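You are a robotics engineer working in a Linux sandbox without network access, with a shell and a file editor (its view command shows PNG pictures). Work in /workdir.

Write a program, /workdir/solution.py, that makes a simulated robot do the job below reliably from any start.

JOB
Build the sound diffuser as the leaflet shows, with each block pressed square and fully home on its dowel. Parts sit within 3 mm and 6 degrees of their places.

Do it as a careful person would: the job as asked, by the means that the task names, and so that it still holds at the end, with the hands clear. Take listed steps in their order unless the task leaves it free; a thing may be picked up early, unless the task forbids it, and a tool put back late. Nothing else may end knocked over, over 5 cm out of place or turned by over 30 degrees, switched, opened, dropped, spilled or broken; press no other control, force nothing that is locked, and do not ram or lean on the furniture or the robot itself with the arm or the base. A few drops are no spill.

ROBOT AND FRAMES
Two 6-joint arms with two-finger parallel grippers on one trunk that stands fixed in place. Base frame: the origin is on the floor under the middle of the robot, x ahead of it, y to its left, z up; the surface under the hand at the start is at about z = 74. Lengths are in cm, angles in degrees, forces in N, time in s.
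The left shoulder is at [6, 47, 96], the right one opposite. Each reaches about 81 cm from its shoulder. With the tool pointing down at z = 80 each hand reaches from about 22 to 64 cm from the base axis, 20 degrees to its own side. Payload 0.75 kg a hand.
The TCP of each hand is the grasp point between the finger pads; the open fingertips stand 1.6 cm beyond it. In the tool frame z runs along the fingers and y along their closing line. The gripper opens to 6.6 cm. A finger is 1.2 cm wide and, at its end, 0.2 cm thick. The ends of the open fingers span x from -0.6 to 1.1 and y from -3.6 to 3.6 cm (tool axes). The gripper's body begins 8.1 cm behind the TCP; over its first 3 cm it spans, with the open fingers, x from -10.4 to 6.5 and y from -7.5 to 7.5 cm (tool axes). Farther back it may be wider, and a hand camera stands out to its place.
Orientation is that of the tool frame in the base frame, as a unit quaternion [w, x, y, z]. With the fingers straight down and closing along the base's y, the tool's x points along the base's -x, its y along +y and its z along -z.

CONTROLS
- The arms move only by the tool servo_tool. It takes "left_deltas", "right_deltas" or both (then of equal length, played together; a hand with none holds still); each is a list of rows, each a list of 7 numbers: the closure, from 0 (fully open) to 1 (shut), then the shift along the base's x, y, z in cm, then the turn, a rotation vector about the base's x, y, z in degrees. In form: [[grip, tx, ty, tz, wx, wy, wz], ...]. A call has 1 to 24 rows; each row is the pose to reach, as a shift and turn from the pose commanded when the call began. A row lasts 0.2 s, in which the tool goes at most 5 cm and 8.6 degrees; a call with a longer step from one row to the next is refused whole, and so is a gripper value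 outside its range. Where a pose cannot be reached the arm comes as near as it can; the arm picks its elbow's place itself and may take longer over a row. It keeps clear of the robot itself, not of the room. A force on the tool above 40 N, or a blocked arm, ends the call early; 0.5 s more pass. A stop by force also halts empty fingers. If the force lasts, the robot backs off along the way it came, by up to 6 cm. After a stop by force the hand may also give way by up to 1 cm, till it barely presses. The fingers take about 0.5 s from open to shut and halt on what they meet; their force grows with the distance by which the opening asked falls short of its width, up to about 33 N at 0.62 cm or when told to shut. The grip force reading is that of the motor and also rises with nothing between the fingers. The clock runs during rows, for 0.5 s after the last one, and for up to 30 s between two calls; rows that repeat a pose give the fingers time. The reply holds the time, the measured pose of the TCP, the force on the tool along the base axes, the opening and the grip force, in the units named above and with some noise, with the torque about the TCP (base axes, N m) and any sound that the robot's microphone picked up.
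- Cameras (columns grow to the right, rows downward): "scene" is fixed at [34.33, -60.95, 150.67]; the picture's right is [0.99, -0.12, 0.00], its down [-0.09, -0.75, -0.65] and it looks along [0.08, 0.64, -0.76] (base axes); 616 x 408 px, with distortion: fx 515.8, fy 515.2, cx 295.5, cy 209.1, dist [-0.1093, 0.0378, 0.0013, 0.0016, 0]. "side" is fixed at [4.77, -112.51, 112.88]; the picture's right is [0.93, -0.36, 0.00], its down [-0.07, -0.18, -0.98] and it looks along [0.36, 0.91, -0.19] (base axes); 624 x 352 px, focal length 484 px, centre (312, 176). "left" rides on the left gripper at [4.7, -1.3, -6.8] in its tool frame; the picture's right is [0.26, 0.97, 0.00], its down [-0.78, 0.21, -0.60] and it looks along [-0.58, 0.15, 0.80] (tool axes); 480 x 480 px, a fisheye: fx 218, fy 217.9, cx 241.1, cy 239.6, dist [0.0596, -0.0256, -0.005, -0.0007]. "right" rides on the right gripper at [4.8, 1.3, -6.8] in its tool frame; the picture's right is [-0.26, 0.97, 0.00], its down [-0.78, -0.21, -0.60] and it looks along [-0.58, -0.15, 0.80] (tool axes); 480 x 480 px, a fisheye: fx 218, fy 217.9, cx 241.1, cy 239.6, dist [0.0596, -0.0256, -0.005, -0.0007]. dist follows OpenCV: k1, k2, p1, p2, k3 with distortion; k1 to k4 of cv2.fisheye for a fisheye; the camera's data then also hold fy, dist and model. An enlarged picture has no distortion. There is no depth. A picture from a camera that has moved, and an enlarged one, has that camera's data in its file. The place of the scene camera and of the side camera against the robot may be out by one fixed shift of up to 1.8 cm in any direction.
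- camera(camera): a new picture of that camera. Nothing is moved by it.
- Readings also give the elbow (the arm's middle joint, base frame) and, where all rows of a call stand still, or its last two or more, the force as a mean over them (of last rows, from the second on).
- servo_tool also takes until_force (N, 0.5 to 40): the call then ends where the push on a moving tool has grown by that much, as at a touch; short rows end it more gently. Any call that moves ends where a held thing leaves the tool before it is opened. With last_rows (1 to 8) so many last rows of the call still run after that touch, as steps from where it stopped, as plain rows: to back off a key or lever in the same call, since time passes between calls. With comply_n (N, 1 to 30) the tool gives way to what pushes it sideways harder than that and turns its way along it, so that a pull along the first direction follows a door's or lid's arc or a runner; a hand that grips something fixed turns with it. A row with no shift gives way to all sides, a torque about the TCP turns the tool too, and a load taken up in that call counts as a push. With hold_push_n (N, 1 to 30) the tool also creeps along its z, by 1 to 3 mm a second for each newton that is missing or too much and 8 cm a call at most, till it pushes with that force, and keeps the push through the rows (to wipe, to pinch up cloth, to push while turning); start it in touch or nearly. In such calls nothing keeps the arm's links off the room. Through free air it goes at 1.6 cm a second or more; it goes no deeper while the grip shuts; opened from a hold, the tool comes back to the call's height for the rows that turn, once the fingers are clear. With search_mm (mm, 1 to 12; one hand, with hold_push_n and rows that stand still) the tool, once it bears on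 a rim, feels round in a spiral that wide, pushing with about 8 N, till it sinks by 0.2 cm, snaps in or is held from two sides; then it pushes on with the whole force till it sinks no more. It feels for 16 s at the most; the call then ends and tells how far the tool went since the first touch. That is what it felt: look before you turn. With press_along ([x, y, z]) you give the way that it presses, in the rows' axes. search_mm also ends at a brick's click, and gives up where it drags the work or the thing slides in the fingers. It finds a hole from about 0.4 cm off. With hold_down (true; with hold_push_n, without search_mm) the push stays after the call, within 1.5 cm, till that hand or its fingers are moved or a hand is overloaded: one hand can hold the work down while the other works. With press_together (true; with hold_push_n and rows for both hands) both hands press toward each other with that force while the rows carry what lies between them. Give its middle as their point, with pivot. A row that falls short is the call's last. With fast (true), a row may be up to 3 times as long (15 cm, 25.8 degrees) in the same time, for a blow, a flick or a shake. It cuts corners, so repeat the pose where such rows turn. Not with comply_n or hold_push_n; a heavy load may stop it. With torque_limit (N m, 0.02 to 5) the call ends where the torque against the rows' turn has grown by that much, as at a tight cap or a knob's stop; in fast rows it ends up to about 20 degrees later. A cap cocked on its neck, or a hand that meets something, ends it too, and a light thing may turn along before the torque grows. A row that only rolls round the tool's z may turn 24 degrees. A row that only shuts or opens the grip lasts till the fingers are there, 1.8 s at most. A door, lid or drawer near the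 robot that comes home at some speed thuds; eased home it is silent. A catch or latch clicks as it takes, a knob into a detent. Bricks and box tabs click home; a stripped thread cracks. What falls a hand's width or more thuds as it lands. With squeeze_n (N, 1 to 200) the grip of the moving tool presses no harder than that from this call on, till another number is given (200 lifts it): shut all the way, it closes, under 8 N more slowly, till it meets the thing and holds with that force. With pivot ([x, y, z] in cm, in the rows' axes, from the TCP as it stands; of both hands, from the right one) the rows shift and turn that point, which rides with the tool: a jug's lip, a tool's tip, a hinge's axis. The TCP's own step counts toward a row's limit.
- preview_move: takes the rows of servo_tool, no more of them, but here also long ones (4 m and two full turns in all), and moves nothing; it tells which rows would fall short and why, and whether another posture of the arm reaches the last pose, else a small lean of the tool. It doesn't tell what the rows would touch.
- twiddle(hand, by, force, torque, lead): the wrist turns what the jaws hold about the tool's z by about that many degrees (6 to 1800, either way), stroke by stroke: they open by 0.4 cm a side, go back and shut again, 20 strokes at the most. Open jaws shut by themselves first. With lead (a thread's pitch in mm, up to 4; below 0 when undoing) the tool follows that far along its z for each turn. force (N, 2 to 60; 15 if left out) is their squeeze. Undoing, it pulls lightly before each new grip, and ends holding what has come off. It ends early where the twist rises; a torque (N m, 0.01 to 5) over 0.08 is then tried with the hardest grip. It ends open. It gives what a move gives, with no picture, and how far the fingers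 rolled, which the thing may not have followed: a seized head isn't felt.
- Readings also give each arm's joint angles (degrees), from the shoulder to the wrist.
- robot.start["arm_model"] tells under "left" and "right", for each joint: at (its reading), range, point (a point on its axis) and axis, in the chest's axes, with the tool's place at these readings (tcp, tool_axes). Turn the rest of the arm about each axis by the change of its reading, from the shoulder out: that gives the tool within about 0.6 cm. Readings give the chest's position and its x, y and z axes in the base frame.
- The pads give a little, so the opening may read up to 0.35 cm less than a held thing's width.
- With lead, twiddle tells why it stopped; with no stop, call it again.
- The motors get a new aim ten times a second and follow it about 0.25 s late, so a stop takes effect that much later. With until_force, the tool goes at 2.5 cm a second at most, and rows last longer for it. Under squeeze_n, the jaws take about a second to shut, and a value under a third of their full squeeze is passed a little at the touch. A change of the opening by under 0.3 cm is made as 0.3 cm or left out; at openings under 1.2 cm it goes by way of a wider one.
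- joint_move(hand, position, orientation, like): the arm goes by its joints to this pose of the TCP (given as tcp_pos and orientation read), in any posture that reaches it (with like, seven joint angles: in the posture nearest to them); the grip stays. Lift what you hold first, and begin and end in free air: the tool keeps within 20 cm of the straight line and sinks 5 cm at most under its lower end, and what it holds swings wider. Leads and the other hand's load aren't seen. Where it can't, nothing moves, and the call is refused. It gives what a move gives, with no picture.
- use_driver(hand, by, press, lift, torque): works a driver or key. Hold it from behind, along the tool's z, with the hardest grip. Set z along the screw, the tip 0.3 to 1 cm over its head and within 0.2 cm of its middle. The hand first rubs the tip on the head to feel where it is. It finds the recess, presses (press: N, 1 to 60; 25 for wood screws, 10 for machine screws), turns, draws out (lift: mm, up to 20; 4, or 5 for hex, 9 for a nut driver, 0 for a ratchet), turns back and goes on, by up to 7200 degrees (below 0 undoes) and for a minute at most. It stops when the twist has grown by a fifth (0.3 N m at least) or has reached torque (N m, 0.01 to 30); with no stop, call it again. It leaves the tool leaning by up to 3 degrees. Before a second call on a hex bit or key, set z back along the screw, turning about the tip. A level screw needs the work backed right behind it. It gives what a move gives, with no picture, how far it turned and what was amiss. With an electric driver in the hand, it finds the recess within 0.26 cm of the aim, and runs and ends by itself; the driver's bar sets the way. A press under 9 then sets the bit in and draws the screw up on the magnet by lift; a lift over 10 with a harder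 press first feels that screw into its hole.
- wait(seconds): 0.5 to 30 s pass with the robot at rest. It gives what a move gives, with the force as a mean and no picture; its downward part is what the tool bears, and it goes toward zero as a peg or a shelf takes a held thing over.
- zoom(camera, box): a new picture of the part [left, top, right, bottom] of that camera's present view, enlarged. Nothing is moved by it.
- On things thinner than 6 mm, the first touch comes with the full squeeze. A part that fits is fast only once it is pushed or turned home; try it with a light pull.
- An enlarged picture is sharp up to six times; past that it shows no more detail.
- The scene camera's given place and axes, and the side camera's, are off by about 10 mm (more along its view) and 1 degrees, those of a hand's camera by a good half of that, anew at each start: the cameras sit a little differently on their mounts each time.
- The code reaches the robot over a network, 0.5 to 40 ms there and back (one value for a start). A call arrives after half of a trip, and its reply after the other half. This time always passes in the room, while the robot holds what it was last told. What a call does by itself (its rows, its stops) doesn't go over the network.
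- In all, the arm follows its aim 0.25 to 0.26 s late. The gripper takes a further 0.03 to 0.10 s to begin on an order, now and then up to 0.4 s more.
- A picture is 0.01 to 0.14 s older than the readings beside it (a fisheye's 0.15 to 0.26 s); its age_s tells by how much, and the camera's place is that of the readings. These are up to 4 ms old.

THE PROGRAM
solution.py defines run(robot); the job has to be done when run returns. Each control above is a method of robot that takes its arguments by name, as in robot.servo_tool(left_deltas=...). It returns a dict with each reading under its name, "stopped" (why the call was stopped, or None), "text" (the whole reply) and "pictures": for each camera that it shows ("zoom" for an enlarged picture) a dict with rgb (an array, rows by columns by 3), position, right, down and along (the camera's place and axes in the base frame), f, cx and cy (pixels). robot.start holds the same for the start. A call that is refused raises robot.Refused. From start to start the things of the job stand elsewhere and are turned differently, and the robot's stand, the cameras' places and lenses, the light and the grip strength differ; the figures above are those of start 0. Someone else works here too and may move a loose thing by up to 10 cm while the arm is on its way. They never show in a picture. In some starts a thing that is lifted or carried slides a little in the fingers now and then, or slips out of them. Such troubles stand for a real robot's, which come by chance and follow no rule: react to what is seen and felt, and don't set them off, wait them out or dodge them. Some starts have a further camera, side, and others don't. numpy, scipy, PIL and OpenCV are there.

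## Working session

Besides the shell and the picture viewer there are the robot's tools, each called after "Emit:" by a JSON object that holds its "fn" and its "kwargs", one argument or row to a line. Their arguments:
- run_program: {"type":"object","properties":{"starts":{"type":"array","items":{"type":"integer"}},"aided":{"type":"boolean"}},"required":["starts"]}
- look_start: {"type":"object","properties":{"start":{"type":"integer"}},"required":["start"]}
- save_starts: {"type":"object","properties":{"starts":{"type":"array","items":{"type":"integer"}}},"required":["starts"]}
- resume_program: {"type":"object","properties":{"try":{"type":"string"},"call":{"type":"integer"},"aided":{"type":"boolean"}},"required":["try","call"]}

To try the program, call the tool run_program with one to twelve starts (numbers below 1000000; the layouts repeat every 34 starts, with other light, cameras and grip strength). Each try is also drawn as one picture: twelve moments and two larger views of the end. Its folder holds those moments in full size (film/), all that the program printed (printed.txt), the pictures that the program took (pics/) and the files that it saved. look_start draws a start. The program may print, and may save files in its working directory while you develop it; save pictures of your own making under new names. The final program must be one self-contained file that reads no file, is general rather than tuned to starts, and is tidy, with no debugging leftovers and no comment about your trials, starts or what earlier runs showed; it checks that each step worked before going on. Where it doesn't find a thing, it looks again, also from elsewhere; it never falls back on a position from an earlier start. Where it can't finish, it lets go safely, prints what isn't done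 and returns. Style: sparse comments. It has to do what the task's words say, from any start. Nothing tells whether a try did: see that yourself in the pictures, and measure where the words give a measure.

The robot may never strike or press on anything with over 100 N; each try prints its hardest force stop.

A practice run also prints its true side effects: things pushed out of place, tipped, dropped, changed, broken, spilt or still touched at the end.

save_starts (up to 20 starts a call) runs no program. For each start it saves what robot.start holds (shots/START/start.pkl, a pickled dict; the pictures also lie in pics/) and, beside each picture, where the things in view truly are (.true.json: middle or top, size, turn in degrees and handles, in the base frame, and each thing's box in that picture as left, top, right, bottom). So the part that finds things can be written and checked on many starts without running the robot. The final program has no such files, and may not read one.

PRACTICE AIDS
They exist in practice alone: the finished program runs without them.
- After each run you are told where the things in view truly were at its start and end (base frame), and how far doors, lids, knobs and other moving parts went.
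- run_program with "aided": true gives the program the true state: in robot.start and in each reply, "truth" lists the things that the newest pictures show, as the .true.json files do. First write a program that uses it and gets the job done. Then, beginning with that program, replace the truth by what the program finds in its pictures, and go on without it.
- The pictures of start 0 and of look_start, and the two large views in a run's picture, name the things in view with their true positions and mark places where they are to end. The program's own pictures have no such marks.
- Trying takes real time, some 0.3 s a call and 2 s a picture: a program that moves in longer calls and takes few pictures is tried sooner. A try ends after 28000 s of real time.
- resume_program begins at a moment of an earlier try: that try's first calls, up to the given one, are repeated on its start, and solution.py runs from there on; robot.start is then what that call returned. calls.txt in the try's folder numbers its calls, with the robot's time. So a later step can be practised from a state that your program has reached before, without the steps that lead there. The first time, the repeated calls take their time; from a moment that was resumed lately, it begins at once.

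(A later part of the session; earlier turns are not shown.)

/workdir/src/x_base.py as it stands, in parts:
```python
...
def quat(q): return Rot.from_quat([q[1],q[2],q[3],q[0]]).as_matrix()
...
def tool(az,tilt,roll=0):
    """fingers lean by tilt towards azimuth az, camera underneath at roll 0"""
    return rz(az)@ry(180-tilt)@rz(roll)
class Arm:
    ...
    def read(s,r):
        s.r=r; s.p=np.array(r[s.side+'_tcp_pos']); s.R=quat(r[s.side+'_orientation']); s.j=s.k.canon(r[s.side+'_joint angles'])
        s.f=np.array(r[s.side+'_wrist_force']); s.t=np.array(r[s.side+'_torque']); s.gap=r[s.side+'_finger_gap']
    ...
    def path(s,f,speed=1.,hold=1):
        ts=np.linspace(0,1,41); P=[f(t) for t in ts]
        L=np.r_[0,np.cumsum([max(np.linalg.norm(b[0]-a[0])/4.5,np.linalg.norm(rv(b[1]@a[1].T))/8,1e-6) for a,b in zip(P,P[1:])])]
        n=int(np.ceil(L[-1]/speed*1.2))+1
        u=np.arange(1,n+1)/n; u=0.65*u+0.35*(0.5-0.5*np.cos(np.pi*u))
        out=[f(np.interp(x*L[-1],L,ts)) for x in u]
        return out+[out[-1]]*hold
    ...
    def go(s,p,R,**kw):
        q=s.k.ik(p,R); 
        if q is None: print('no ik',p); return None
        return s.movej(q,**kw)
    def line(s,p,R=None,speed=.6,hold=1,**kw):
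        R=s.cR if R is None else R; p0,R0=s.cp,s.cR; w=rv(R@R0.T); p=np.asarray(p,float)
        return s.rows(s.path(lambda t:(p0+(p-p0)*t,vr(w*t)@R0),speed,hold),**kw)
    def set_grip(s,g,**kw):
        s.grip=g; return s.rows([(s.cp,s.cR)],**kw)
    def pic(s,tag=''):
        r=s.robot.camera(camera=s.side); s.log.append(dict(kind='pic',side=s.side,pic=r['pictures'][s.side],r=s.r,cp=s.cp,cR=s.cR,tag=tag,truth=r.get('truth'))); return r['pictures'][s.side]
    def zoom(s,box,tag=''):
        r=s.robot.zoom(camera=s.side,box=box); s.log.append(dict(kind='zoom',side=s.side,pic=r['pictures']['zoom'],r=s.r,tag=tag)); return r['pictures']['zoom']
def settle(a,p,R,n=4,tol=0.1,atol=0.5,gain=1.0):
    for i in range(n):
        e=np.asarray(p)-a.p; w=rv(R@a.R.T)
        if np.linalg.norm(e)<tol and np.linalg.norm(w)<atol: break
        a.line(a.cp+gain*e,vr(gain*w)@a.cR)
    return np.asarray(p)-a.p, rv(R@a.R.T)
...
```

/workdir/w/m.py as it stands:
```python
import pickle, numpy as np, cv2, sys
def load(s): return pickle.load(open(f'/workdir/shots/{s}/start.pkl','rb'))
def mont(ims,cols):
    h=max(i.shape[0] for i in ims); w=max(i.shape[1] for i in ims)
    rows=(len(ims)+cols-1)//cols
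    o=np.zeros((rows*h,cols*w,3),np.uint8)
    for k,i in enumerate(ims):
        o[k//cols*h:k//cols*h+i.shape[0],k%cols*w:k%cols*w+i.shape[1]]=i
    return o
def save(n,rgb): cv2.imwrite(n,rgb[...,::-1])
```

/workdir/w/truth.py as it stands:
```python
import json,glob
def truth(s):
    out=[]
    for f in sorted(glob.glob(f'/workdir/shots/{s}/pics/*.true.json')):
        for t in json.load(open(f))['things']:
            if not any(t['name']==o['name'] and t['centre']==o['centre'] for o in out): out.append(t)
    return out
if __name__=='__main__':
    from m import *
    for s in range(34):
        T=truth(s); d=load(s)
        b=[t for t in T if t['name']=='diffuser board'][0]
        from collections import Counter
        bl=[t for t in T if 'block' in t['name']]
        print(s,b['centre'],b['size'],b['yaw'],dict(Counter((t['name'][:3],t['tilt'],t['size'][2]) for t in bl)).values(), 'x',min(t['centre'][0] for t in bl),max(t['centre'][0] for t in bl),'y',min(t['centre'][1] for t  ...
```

```bash
cd /workdir/w; cat > bg.py <<'E'
import sys; sys.path.insert(0,'../src')
import numpy as np, cv2, json
from scipy.optimize import least_squares
from scipy.spatial.transform import Rotation as Rot
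np.set_printoptions(precision=3,suppress=True,linewidth=200)
d='../runs/003_start0/pics/'
cells=[(r,c) for r in range(4) for c in range(4) if (r,c) not in((0,0),(3,2))]
im=cv2.imread(d+'003_zoom.png'); J=json.load(open(d+'003_zoom.json'))
cv2.imwrite('a.png',np.hstack([cv2.resize(np.clip(im[y:y+110,x:x+130]*2.0,0,255).astype(np.uint8),None,fx=5,fy=5,interpolation=cv2.INTER_CUBIC) for x,y in((60,30),(410,10))]+[cv2.resize(np.clip(im[y:y+110,x:x+130]*2.0,0,255).astype(np.uint8),None,fx=5,fy=5,interpolation=cv2.INTER_CUBIC) for x,y in((410,250),)]))
E
python3 bg.py
```

```text
(no output)
```

View /workdir/w/a.png

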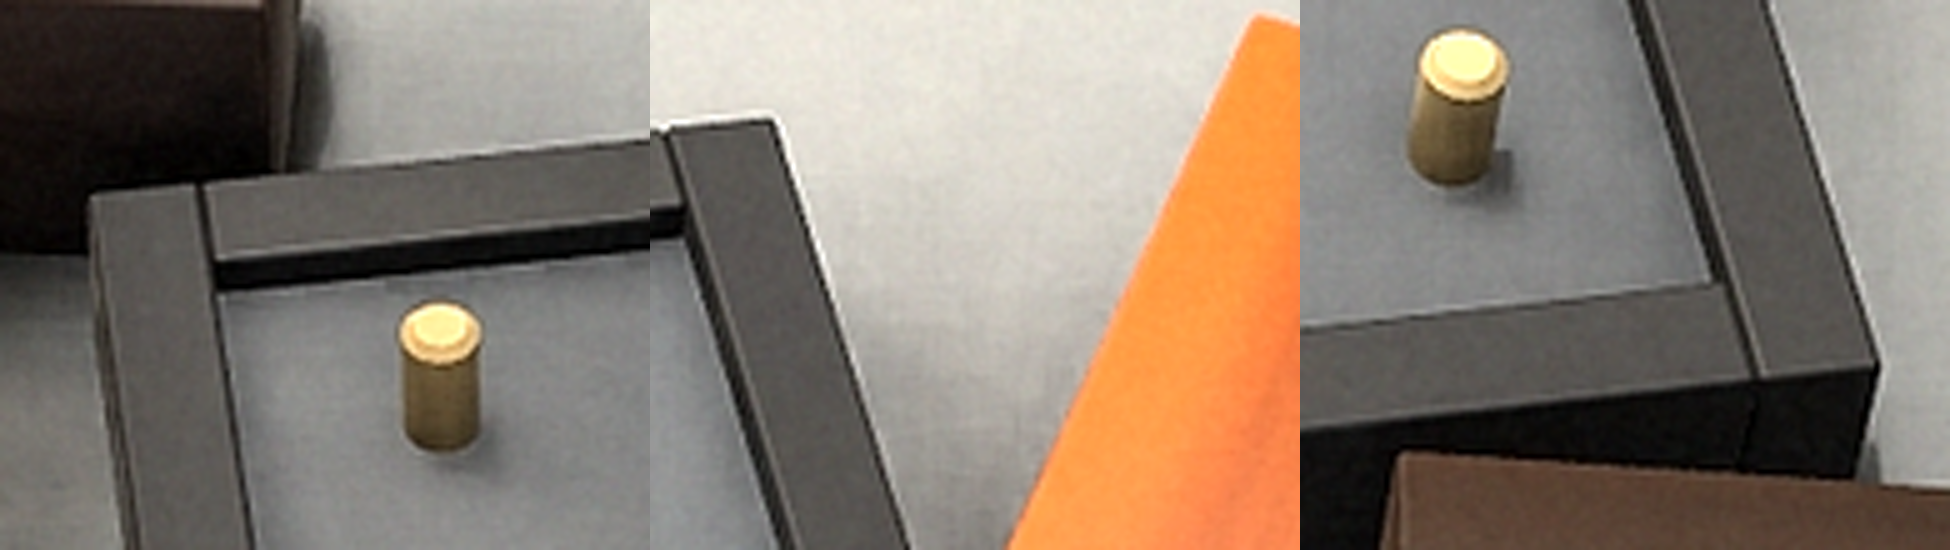

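```bash
cd /workdir/w; cat >> bg.py <<'E'
def run(x):
    R=Rot.from_rotvec(x[:3]).as_matrix()@np.array([J['right'],J['down'],J['along']]).T; t=x[3:6]
    pitch,inner,hr,hf=x[6:]; o=9.55; hd=3.5
    # base axes, origin at board centre on the table
    pts=[((-o,o,hr),(78,69.4)),((-inner,inner,hr),(102.6,82.2)),((-inner,inner,hf),(103.6,88.4)),((o,o,hr),(434.8,33.8)),((inner,inner,hr),(416.6,51.2)),((inner,inner,hf),(416.4,57)),((o,-o,hr),(525.6,322.8)),((inner,-inner,hr),(496,306)),((-o,-o,hr),(122,367)),((-o,-o,0),(122,394)),
     ((-1.5*pitch,1.5*pitch,hd),(148,94.6)),((-1.5*pitch,1.5*pitch,hf),(148.4,114.4)),((1.5*pitch,-1.5*pitch,hd),(443,261.8)),((1.5*pitch,-1.5*pitch,hf),(440.6,281)),((-1.5*pitch,-1.5*pitch,hd),(181.5,290)),((.5*pitch,1.5*pitch,hd),(308.5,79.5)),((1.5*pitch,.5*pitch,hd),(405.5,131.5))]
    P=(np.array([p for p,_ in pts])-t)@R
    return (np.c_[J['f']*P[:,0]/P[:,2]+J['cx'],J['f']*P[:,1]/P[:,2]+J['cy']]-np.array([u for _,u in pts])).ravel()
s=least_squares(run,np.r_[0,0,0,np.array(J['position'])-[48.9,-1.5,74],4.15,8.35,2.4,1.8]); print(s.x,np.abs(s.fun).max(), 16/J['f']*np.linalg.norm(s.x[3:6]-[-6.2,6.2,3]))
E
python3 bg.py
```

```text
[  0.011   0.007  -0.002 -14.331 -59.687  75.811   4.188   8.413   2.46    1.998] 2.3386920692250897 0.8248855494996006
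```

```bash
cd /workdir/src; cat > a_head.py <<'E'
"""Builds the sound diffuser of the leaflet: 14 blocks pressed onto the dowels of the board."""
import itertools

import cv2
import numpy as np
from scipy.spatial.transform import Rotation

TABLE = 74.0
SIDE = 4.0
LENGTH = {"cream": 3.0, "teal": 6.0, "orange": 9.0, "brown": 12.0}
STEPS = ("cream", "teal", "orange", "brown")
# The leaflet's view from above; the yellow plate lies below the last row.
PLAN = ((None, "brown", "orange", "cream"),
        ("orange", "cream", "teal", "brown"),
        ("teal", "brown", "cream", "orange"),
        ("cream", "orange", None, "teal"))
CELLS = [(r, c) for r in range(4) for c in range(4) if PLAN[r][c]]
PITCH, OUTER, INNER = 4.15, 9.55, 8.35
FLOOR, RIM, DOWEL_TOP, DOWEL_RADIUS = 2.0, 2.5, 3.5, 0.4
EX, EY, EZ = np.eye(3)


# ---------------------------------------------------------------- geometry

def rot(vector):
    return Rotation.from_rotvec(np.radians(vector)).as_matrix()


def rotvec(matrix):
    return np.degrees(Rotation.from_matrix(matrix).as_rotvec())


def axis_rot(axis, angle):
    """Rotation matrices about a coordinate axis, for one angle or an array of them."""
    a = np.radians(angle)
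    i, j = (axis + 1) % 3, (axis + 2) % 3
    out = np.zeros(np.shape(a) + (3, 3))
    out[..., axis, axis] = 1
    out[..., i, i] = out[..., j, j] = np.cos(a)
    out[..., j, i] = np.sin(a)
    out[..., i, j] = -np.sin(a)
    return out


def rx(angle):
    return axis_rot(0, angle)


def ry(angle):
    return axis_rot(1, angle)


def rz(angle):
    return axis_rot(2, angle)


def frame(rotation=np.eye(3), origin=(0, 0, 0)):
    rotation, origin = np.asarray(rotation), np.asarray(origin, float)
    out = np.zeros(np.broadcast_shapes(rotation.shape[:-2], origin.shape[:-1]) + (4, 4))
    out[..., :3, :3], out[..., :3, 3], out[..., 3, 3] = rotation, origin, 1
    return out


def inverse(pose):
    back = np.swapaxes(pose[..., :3, :3], -1, -2)
    return frame(back, -(back @ pose[..., :3, 3:])[..., 0])


def apply(pose, points):
    return np.asarray(points) @ pose[:3, :3].T + pose[:3, 3]


def nudged(pose, step):
    """The pose shifted by step[:3] and turned about its own origin by step[3:], in world axes."""
    return frame(rot(step[3:]) @ pose[:3, :3], pose[:3, 3] + step[:3])


def shifted(pose, shift):
    return frame(pose[..., :3, :3], pose[..., :3, 3] + np.asarray(shift, float))


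def between(start, end):
    return np.r_[end[:3, 3] - start[:3, 3], rotvec(end[:3, :3] @ start[:3, :3].T)]


def norm(v):
    return np.linalg.norm(v, axis=-1)


def unit(v):
    return v / np.maximum(norm(v), 1e-9)[..., None]


def heading(v):
    return np.degrees(np.arctan2(v[..., 1], v[..., 0]))


def wrap(angle, period=360.0):
    return (angle + period / 2) % period - period / 2


def cell_centre(cell):
    return np.array([(cell[1] - 1.5) * PITCH, (1.5 - cell[0]) * PITCH, 0.0])

E
cat > ../w/colstat.py <<'E'
import sys; sys.path.insert(0,'../src')
from m import *
from truth import truth
import json
# colour statistics from the start pictures: hand-camera boxes in the true files
rows={k:[] for k in ('cream','teal','orange','brown')}
W=[]
for s in range(34):
    d=load(s)
    for cam in ('left','right'):
        rgb=d['pictures'][cam]['rgb'].astype(np.float32)
        W.append(np.percentile(rgb[60:240,120:360].reshape(-1,3),[50,90],axis=0).ravel())
        hp=rgb-cv2.GaussianBlur(rgb,(0,0),1.0)
        W[-1]=np.r_[W[-1],np.median(np.abs(hp[60:240,120:360]))]
W=np.array(W); np.set_printoptions(precision=2,suppress=True)
print(W.min(0),W.max(0)); print((W[:,0]/W[:,1]).min(),(W[:,0]/W[:,1]).max(),(W[:,2]/W[:,1]).min(),(W[:,2]/W[:,1]).max())
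for cam in ('left','right'):
    A=np.array([load(s)['pictures'][cam]['rgb'].max(2) for s in range(34)])
    save(cam+'.png',np.dstack([(A<50).mean(0)*255]*3).astype(np.uint8))
print([ (load(s)['pictures']['left']['f'],load(s)['pictures']['left']['cx'],list(load(s)['pictures']['left']['dist'])[0]) for s in range(5)])
a=np.hstack([cv2.imread('left.png'),cv2.imread('right.png')])
order=np.argsort(W[:,1]); ims=[load(i//2)['pictures'][('left','right')[i%2]]['rgb'] for i in (order[0],order[1],order[-1],np.argmax(W[:,6]),np.argmax(W[:,0]/W[:,2]),np.argmin(W[:,6]))]
save('a.png',mont([a[:,:480],a[:,480:]]+ims,4))
E
cd ../w; python3 colstat.py
```

```text
[ 74.    64.    47.   107.    87.    77.     0.52] [177.   161.   143.   222.   202.   185.     1.64]
1.0196078431372548 1.265625 0.6952380952380952 0.9351851851851852
[(218.0, 241.1, np.float64(0.0596)), (218.0, 241.1, np.float64(0.0596)), (218.0, 241.1, np.float64(0.0596)), (218.0, 241.1, np.float64(0.0596)), (218.0, 241.1, np.float64(0.0596))]
```

View /workdir/w/a.png

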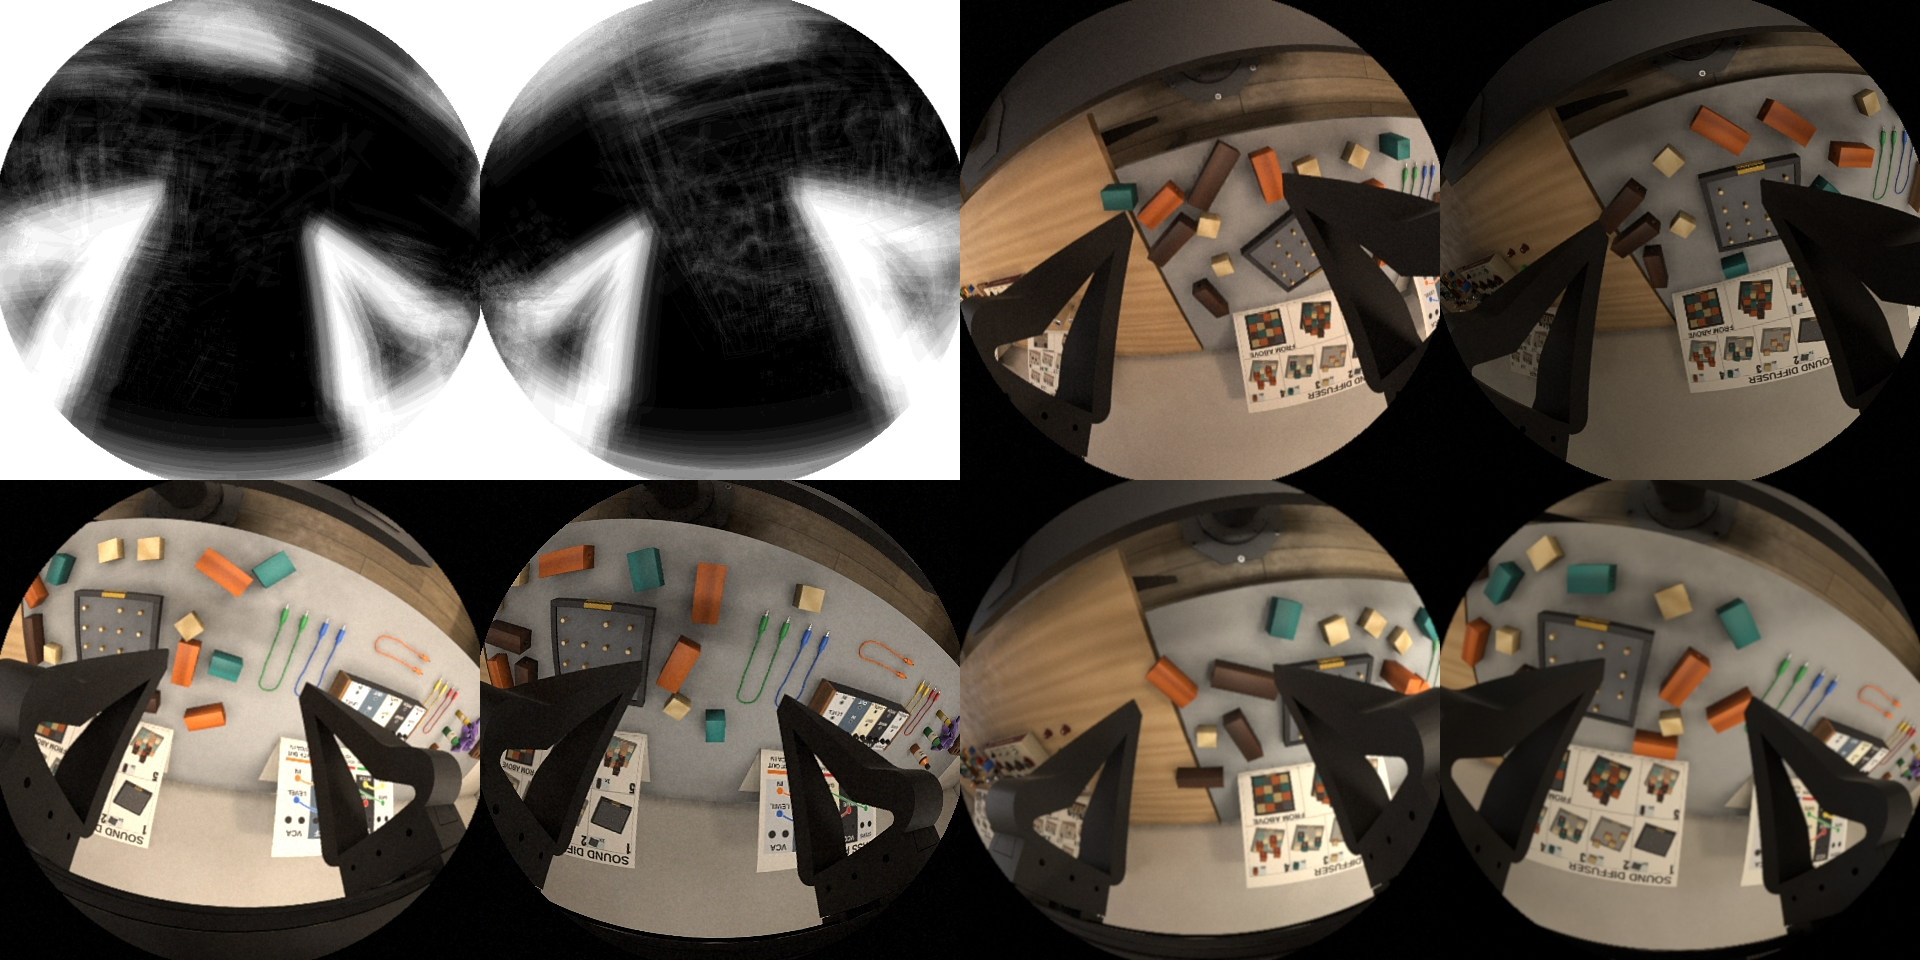

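```bash
cd /workdir/src; cat > x3.py <<'E'
def th(robot,name,near):
    T=robot.camera(camera='scene')['truth']
    c=[t for t in T if name in t['name']]
    t=min(c,key=lambda t:np.linalg.norm(np.array(t['centre'][:2])-near[:2])); return t['centre'],t['yaw'],t['tilt']
def run(robot):
    log=[]; A={h:Arm(robot,h,log) for h in ('left','right')}
    a=A['right']
    for az,g in ((-40,0),(50,0),(50,1)):
        a.go([40,-70,104],tool(az,0)); a.set_grip(g)
        a.line(a.cp+[0,0,-3]); 
        r=robot.zoom(camera='side',box=[330,10,630,220]); log.append(dict(kind='side',pic=r['pictures']['zoom'],r=a.r))
        r=robot.zoom(camera='side',box=[400,130,560,220]); log.append(dict(kind='side',pic=r['pictures']['zoom'],r=a.r))
    for g in (0,.2,.4,.6,.8,1):
        a.set_grip(g); a.pic('gap')
    a.set_grip(0); a.go([30,-35,104],tool(20,0))
    a=A['left']
    # drag far block by its top
    R=tool(-38,50); c=np.array([62.7,2.6,78.])
    a.set_grip(1); a.go(c+[-5,4,12],R); tip=1.6*R[:,2]
    a.line(c-tip+[0,0,2.]); P('hover',settle(a,c-tip+[0,0,2.],R,n=1)); a.pic('hover')
    r=a.line(a.cp+[0,0,-4],until_force=4); P('touch',r['text'][:330]); a.pic('touch')
    u=np.array([-np.cos(np.radians(-38)),-np.sin(np.radians(-38)),0])
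    r=robot.servo_tool(left_deltas=[[1,*map(float,u*.5*i),0,0,0] for i in range(1,13)],hold_push_n=5,press_along=[0,0,-1]); a.read(r); P('drag',r['text'][:500]); a.pic('drag')
    P(th(robot,'orange',c))
    r=robot.servo_tool(left_deltas=[[1,0,0,2*i,0,0,0] for i in range(1,7)]); a.read(r)
    r=robot.joint_move(hand='left',position=[42,8,90],orientation=[0,0.7071,0.7071,0]); a.read(r); a.cp=np.array([42,8,90.]); a.cR=quat([0,0.7071,0.7071,0])
    # grip the near rim and pull the board
    a.set_grip(.6); p=np.array([48.9-8.95,4.,76+1.6+1])
    a.line(p); P('rim',settle(a,p,a.cR,n=2)); a.pic('rim')
    r=a.rows([(a.cp+[0,0,-.25*i],a.cR) for i in range(1,11)],until_force=4); P('touch',r['text'][:330])
    r=robot.servo_tool(left_deltas=[[1,0,0,0,0,0,0]]); a.read(r); P('grip',a.p,a.gap); a.pic('grip')
    r=robot.servo_tool(left_deltas=[[1,0,-.5*i,0,0,0,0] for i in range(1,7)]); a.read(r); P('pull',r['stopped'],a.p,a.f,a.gap,th(robot,'board',p))
    r=robot.servo_tool(left_deltas=[[1,-.5*i,0,0,0,0,0] for i in range(1,13)]); a.read(r); P('pull',r['stopped'],a.p,a.f,a.gap,th(robot,'board',p)); a.pic('pulled')
    r=robot.servo_tool(left_deltas=[[.6,0,0,0,0,0,0]])
    r=robot.servo_tool(left_deltas=[[.6,0,0,3*i,0,0,0] for i in range(1,7)])
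    pickle.dump(dict(log=log,start=robot.start),open('log.pkl','wb'))
E
cat x_base.py x3.py > ../solution.py
```

```text
(no output)
```

Emit:
{"fn": "run_program", "kwargs": {
  "starts": [0],
  "aided": true
}}

```text
start 0: the program crashed; ended at 6 s after 4 calls; force stops 0; side effects: none; picture: runs/007_start0/film.png
truly, at the start (base frame, cm): diffuser board middle [48.9, -1.5, 75.7], turned -90.0 degrees; cream block middle [48.8, -17.8, 75.5], turned 75.0 degrees; cream block middle [29.3, -10.8, 75.5], turned -103.0 degrees; cream block middle [35.7, -10.8, 75.5], turned 87.0 degrees; cream block middle [38.6, 23.5, 75.5], turned -7.0 degrees; teal block middle [50.4, -25.0, 76.0], turned -85.0 degrees; teal block middle [31.1, 22.5, 76.0], turned 17.0 degrees; teal block middle [60.2, 23.9, 76.0], turned -53.0 degrees; orange block middle [47.7, 24.9, 76.0], turned -33.0 degrees; orange block middle [41.0, -17.9, 76.0], turned -139.0 degrees; orange block middle [32.5, 3.3, 76.0], turned 151.0 degrees; orange block middle [62.7, 2.6, 76.0], turned -109.0 degrees; brown block middle [36.0, 12.1, 76.0], turned -11.0 degrees; brown block middle [58.9, -15.6, 76.0], turned -12.0 degrees; brown block middle [59.6, -24.6, 76.0], turned 60.0 degrees; green plug middle [38.1, 30.5, 74.6], turned -90.0 degrees
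truly, at the end (base frame, cm): diffuser board middle [48.9, -1.5, 75.7], turned -90.0 degrees; cream block middle [48.8, -17.8, 75.5], turned 75.0 degrees; cream block middle [29.3, -10.8, 75.5], turned -103.0 degrees; cream block middle [35.7, -10.8, 75.5], turned 87.0 degrees; cream block middle [38.6, 23.5, 75.5], turned -7.0 degrees; teal block middle [50.4, -25.0, 76.0], turned -85.0 degrees; teal block middle [31.1, 22.5, 76.0], turned 17.0 degrees; teal block middle [60.2, 23.9, 76.0], turned -53.0 degrees; orange block middle [47.7, 24.9, 76.0], turned -33.0 degrees; orange block middle [41.0, -17.9, 76.0], turned -139.0 degrees; orange block middle [32.5, 3.3, 76.0], turned 151.0 degrees; orange block middle [62.7, 2.6, 76.0], turned -109.0 degrees; brown block middle [36.0, 12.1, 76.0], turned -11.0 degrees; brown block middle [58.9, -15.6, 76.0], turned -12.0 degrees; brown block middle [59.6, -24.6, 76.0], turned 60.0 degrees; control knob middle [44.3, -63.0, 74.9], turned -115.0 degrees
Traceback (most recent call last):
  File "solution.py", line 99, in run
    r=robot.zoom(camera='side',box=[330,10,630,220]); log.append(dict(kind='side',pic=r['pictures']['zoom'],r=a.r))
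Refused: 630 is not a number from 0 to 624
```

```bash
cd /workdir; d=$(ls -d runs/* | tail -1); cat $d/out.txt | sed 's/  */ /g'; cd w; python3 -c "
from m import *
L=pickle.load(open('../$d/log.pkl','rb'))['log']
S=[e['pic']['rgb'] for e in L if e['kind']=='side']
S=[np.clip(255*(s/255.)**.6,0,255).astype(np.uint8) for s in S]
save('a.png',np.vstack([np.hstack(S[0::2]),np.hstack(S[1::2]),cv2.resize(np.hstack([e['pic']['rgb'] for e in L if e['kind']=='pic' and e['tag']!='gap']),(1872,312))]))
"
```

```text
Traceback (most recent call last):
  File "<string>", line 3, in <module>
    L=pickle.load(open('../runs/007_start0/log.pkl','rb'))['log']
                  ~~~~^^^^^^^^^^^^^^^^^^^^^^^^^^^^^^^^^^^
FileNotFoundError: [Errno 2] No such file or directory: '../runs/007_start0/log.pkl'
```

View /workdir/w/a.png

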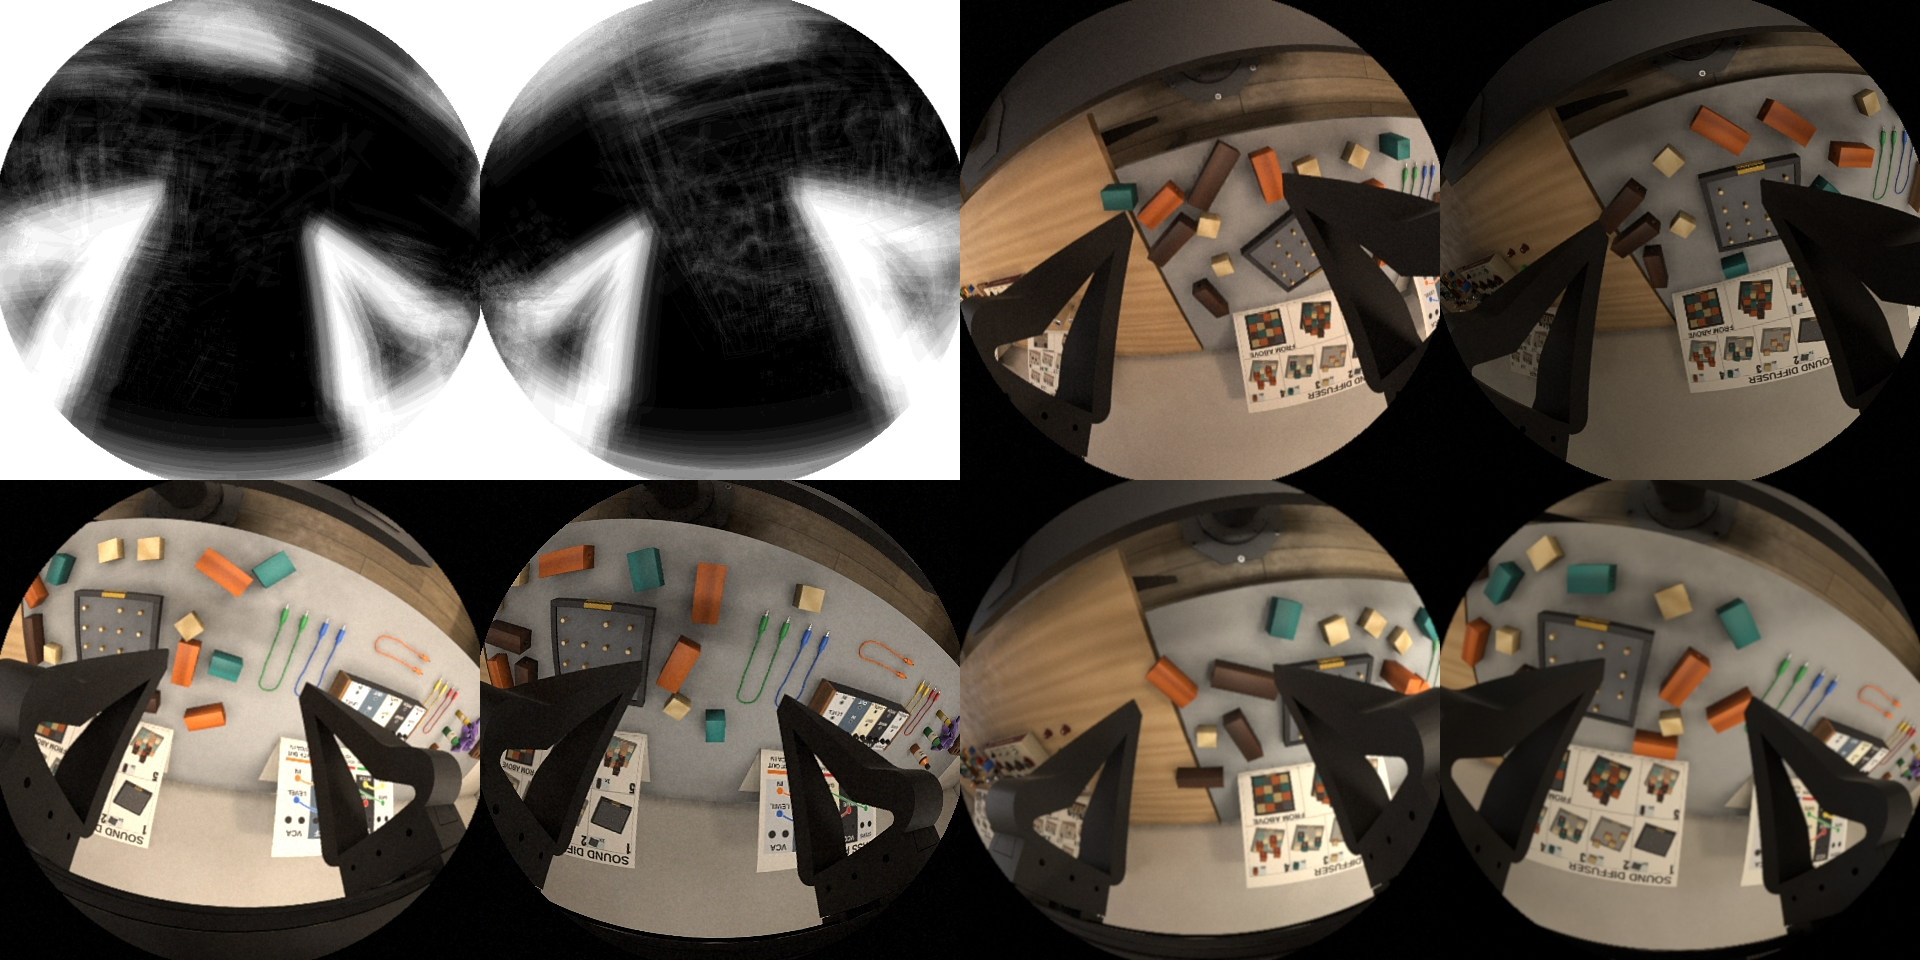

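```bash
cd /workdir/src; sed -i 's/\[330,10,630,220\]/[320,10,620,220]/' x3.py; cat x_base.py x3.py > ../solution.py
```

```text
(no output)
```

Emit:
{"fn": "run_program", "kwargs": {
  "starts": [0],
  "aided": true
}}

```text
start 0: the program ran to its end; ended at 57 s after 56 calls; force stops 0; side effects: none; picture: runs/008_start0/film.png
truly, at the start (base frame, cm): diffuser board middle [48.9, -1.5, 75.7], turned -90.0 degrees; cream block middle [48.8, -17.8, 75.5], turned 75.0 degrees; cream block middle [29.3, -10.8, 75.5], turned -103.0 degrees; cream block middle [35.7, -10.8, 75.5], turned 87.0 degrees; cream block middle [38.6, 23.5, 75.5], turned -7.0 degrees; teal block middle [50.4, -25.0, 76.0], turned -85.0 degrees; teal block middle [31.1, 22.5, 76.0], turned 17.0 degrees; teal block middle [60.2, 23.9, 76.0], turned -53.0 degrees; orange block middle [47.7, 24.9, 76.0], turned -33.0 degrees; orange block middle [41.0, -17.9, 76.0], turned -139.0 degrees; orange block middle [32.5, 3.3, 76.0], turned 151.0 degrees; orange block middle [62.7, 2.6, 76.0], turned -109.0 degrees; brown block middle [36.0, 12.1, 76.0], turned -11.0 degrees; brown block middle [58.9, -15.6, 76.0], turned -12.0 degrees; brown block middle [59.6, -24.6, 76.0], turned 60.0 degrees; green plug middle [38.1, 30.5, 74.6], turned -90.0 degrees
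truly, at the end (base frame, cm): diffuser board middle [43.4, -1.3, 75.7], turned -65.0 degrees; cream block middle [48.8, -17.8, 75.5], turned 75.0 degrees; cream block middle [29.3, -10.8, 75.5], turned -103.0 degrees; cream block middle [34.8, -11.3, 75.5], turned 100.0 degrees; cream block middle [38.6, 23.5, 75.5], turned -7.0 degrees; teal block middle [50.4, -25.0, 76.0], turned -85.0 degrees; teal block middle [31.1, 22.5, 76.0], turned 17.0 degrees; teal block middle [60.2, 23.9, 76.0], turned -53.0 degrees; orange block middle [47.7, 24.9, 76.0], turned -33.0 degrees; orange block middle [41.1, -18.3, 76.0], turned -143.0 degrees; orange block middle [28.2, 2.8, 76.0], turned 122.0 degrees; orange block middle [62.8, 2.5, 76.0], turned -122.0 degrees; brown block middle [36.0, 12.1, 76.0], turned -11.0 degrees; brown block middle [58.9, -15.6, 76.0], turned -12.0 degrees; brown block middle [59.6, -24.6, 76.0], turned 60.0 degrees; green lead middle [48.1, 32.5, 74.3]
stopped stopped in row 2 (left hand): the force on the tool changed by as much as was asked; the commanded pose now lies on the row's line, as far along as the tool got
stopped stopped in row 3 (left hand): the force on the tool changed by as much as was asked; the commanded pose now lies on the row's line, as far along as the tool got
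```

```bash
cd /workdir; d=$(ls -d runs/* | tail -1); cat $d/out.txt | sed 's/  */ /g'; cd w; python3 -c "
from m import *
L=pickle.load(open('../$d/log.pkl','rb'))['log']
S=[e['pic']['rgb'] for e in L if e['kind']=='side']
S=[np.clip(255*(s/255.)**.6,0,255).astype(np.uint8) for s in S]
save('a.png',np.vstack([np.hstack(S[0::2]),np.hstack(S[1::2]),cv2.resize(np.hstack([e['pic']['rgb'] for e in L if e['kind']=='pic' and e['tag']!='gap']),(1872,312))]))
"
```

```text
hover (array([-0.08, -0.23, 0.01]), array([ 0.26, -0.16, 0.01]))
touch clock: 34.2
left_tcp_pos: [61.91, 3.52, 79.66]
left_orientation: [0.401, 0.293, 0.857, -0.14]
left_wrist_force: [0.7, 0.6, 1.5]
left_torque: [-0.2, -0.25, -0.01]
left_finger_gap: 0.0
left_finger_force: 24.9
left_joint angles: [37.8, 59.3, 0.0, 58.0, 0.7, 12.5, -0.6]
left_elbow: [28.8, 29.3, 106.21]
right_tcp_pos: [30.06, -35.02,
drag clock: 37.1
left_tcp_pos: [57.62, 6.86, 77.73]
left_orientation: [0.409, 0.29, 0.853, -0.142]
left_wrist_force: [13.3, -8.9, 2.8]
left_torque: [-0.04, -0.07, 0.01]
left_finger_gap: 0.0
left_finger_force: 25.4
left_joint angles: [37.9, 51.6, 0.0, 79.6, -0.6, -2.5, 0.9]
left_elbow: [27.51, 30.3, 110.0]
right_tcp_pos: [30.08, -35.01, 104.28]
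right_orientation: [-0.005, -0.175, 0.984, 0.005]
right_wrist_force: [-2.3, -0.1, -1.9]
right_torque: [0.05, -0.14, 0.03]
right_finger_gap: 6.57
right_finger_f
([62.8, 2.5, 76.0], -122.0, 90)
rim (array([0.1 , 0.13, 0.28]), array([0. , 0.16, 0.16]))
touch clock: 47.6
left_tcp_pos: [39.86, 3.88, 78.32]
left_orientation: [0.001, 0.708, 0.706, 0.001]
left_wrist_force: [-3.4, 3.7, -0.4]
left_torque: [-0.22, -0.13, 0.01]
left_finger_gap: 2.64
left_finger_force: 1.1
left_joint angles: [51.9, 51.6, 0.0, 61.4, -0.1, 67.0, -38.3]
left_elbow: [22.79, 25.59, 110.01]
right_tcp_pos: [30.07, -
grip [40. 3.96 78.32] 0.75
pull None [40.01 1.05 78.51] [-12. 18. 0.1] 0.75 ([47.4, -3.1, 75.8], -76.0, 1)
pull None [35.3 1.51 78.09] [ 14. -10.9 1. ] 0.78 ([43.4, -1.3, 75.8], -66.0, 0)
```

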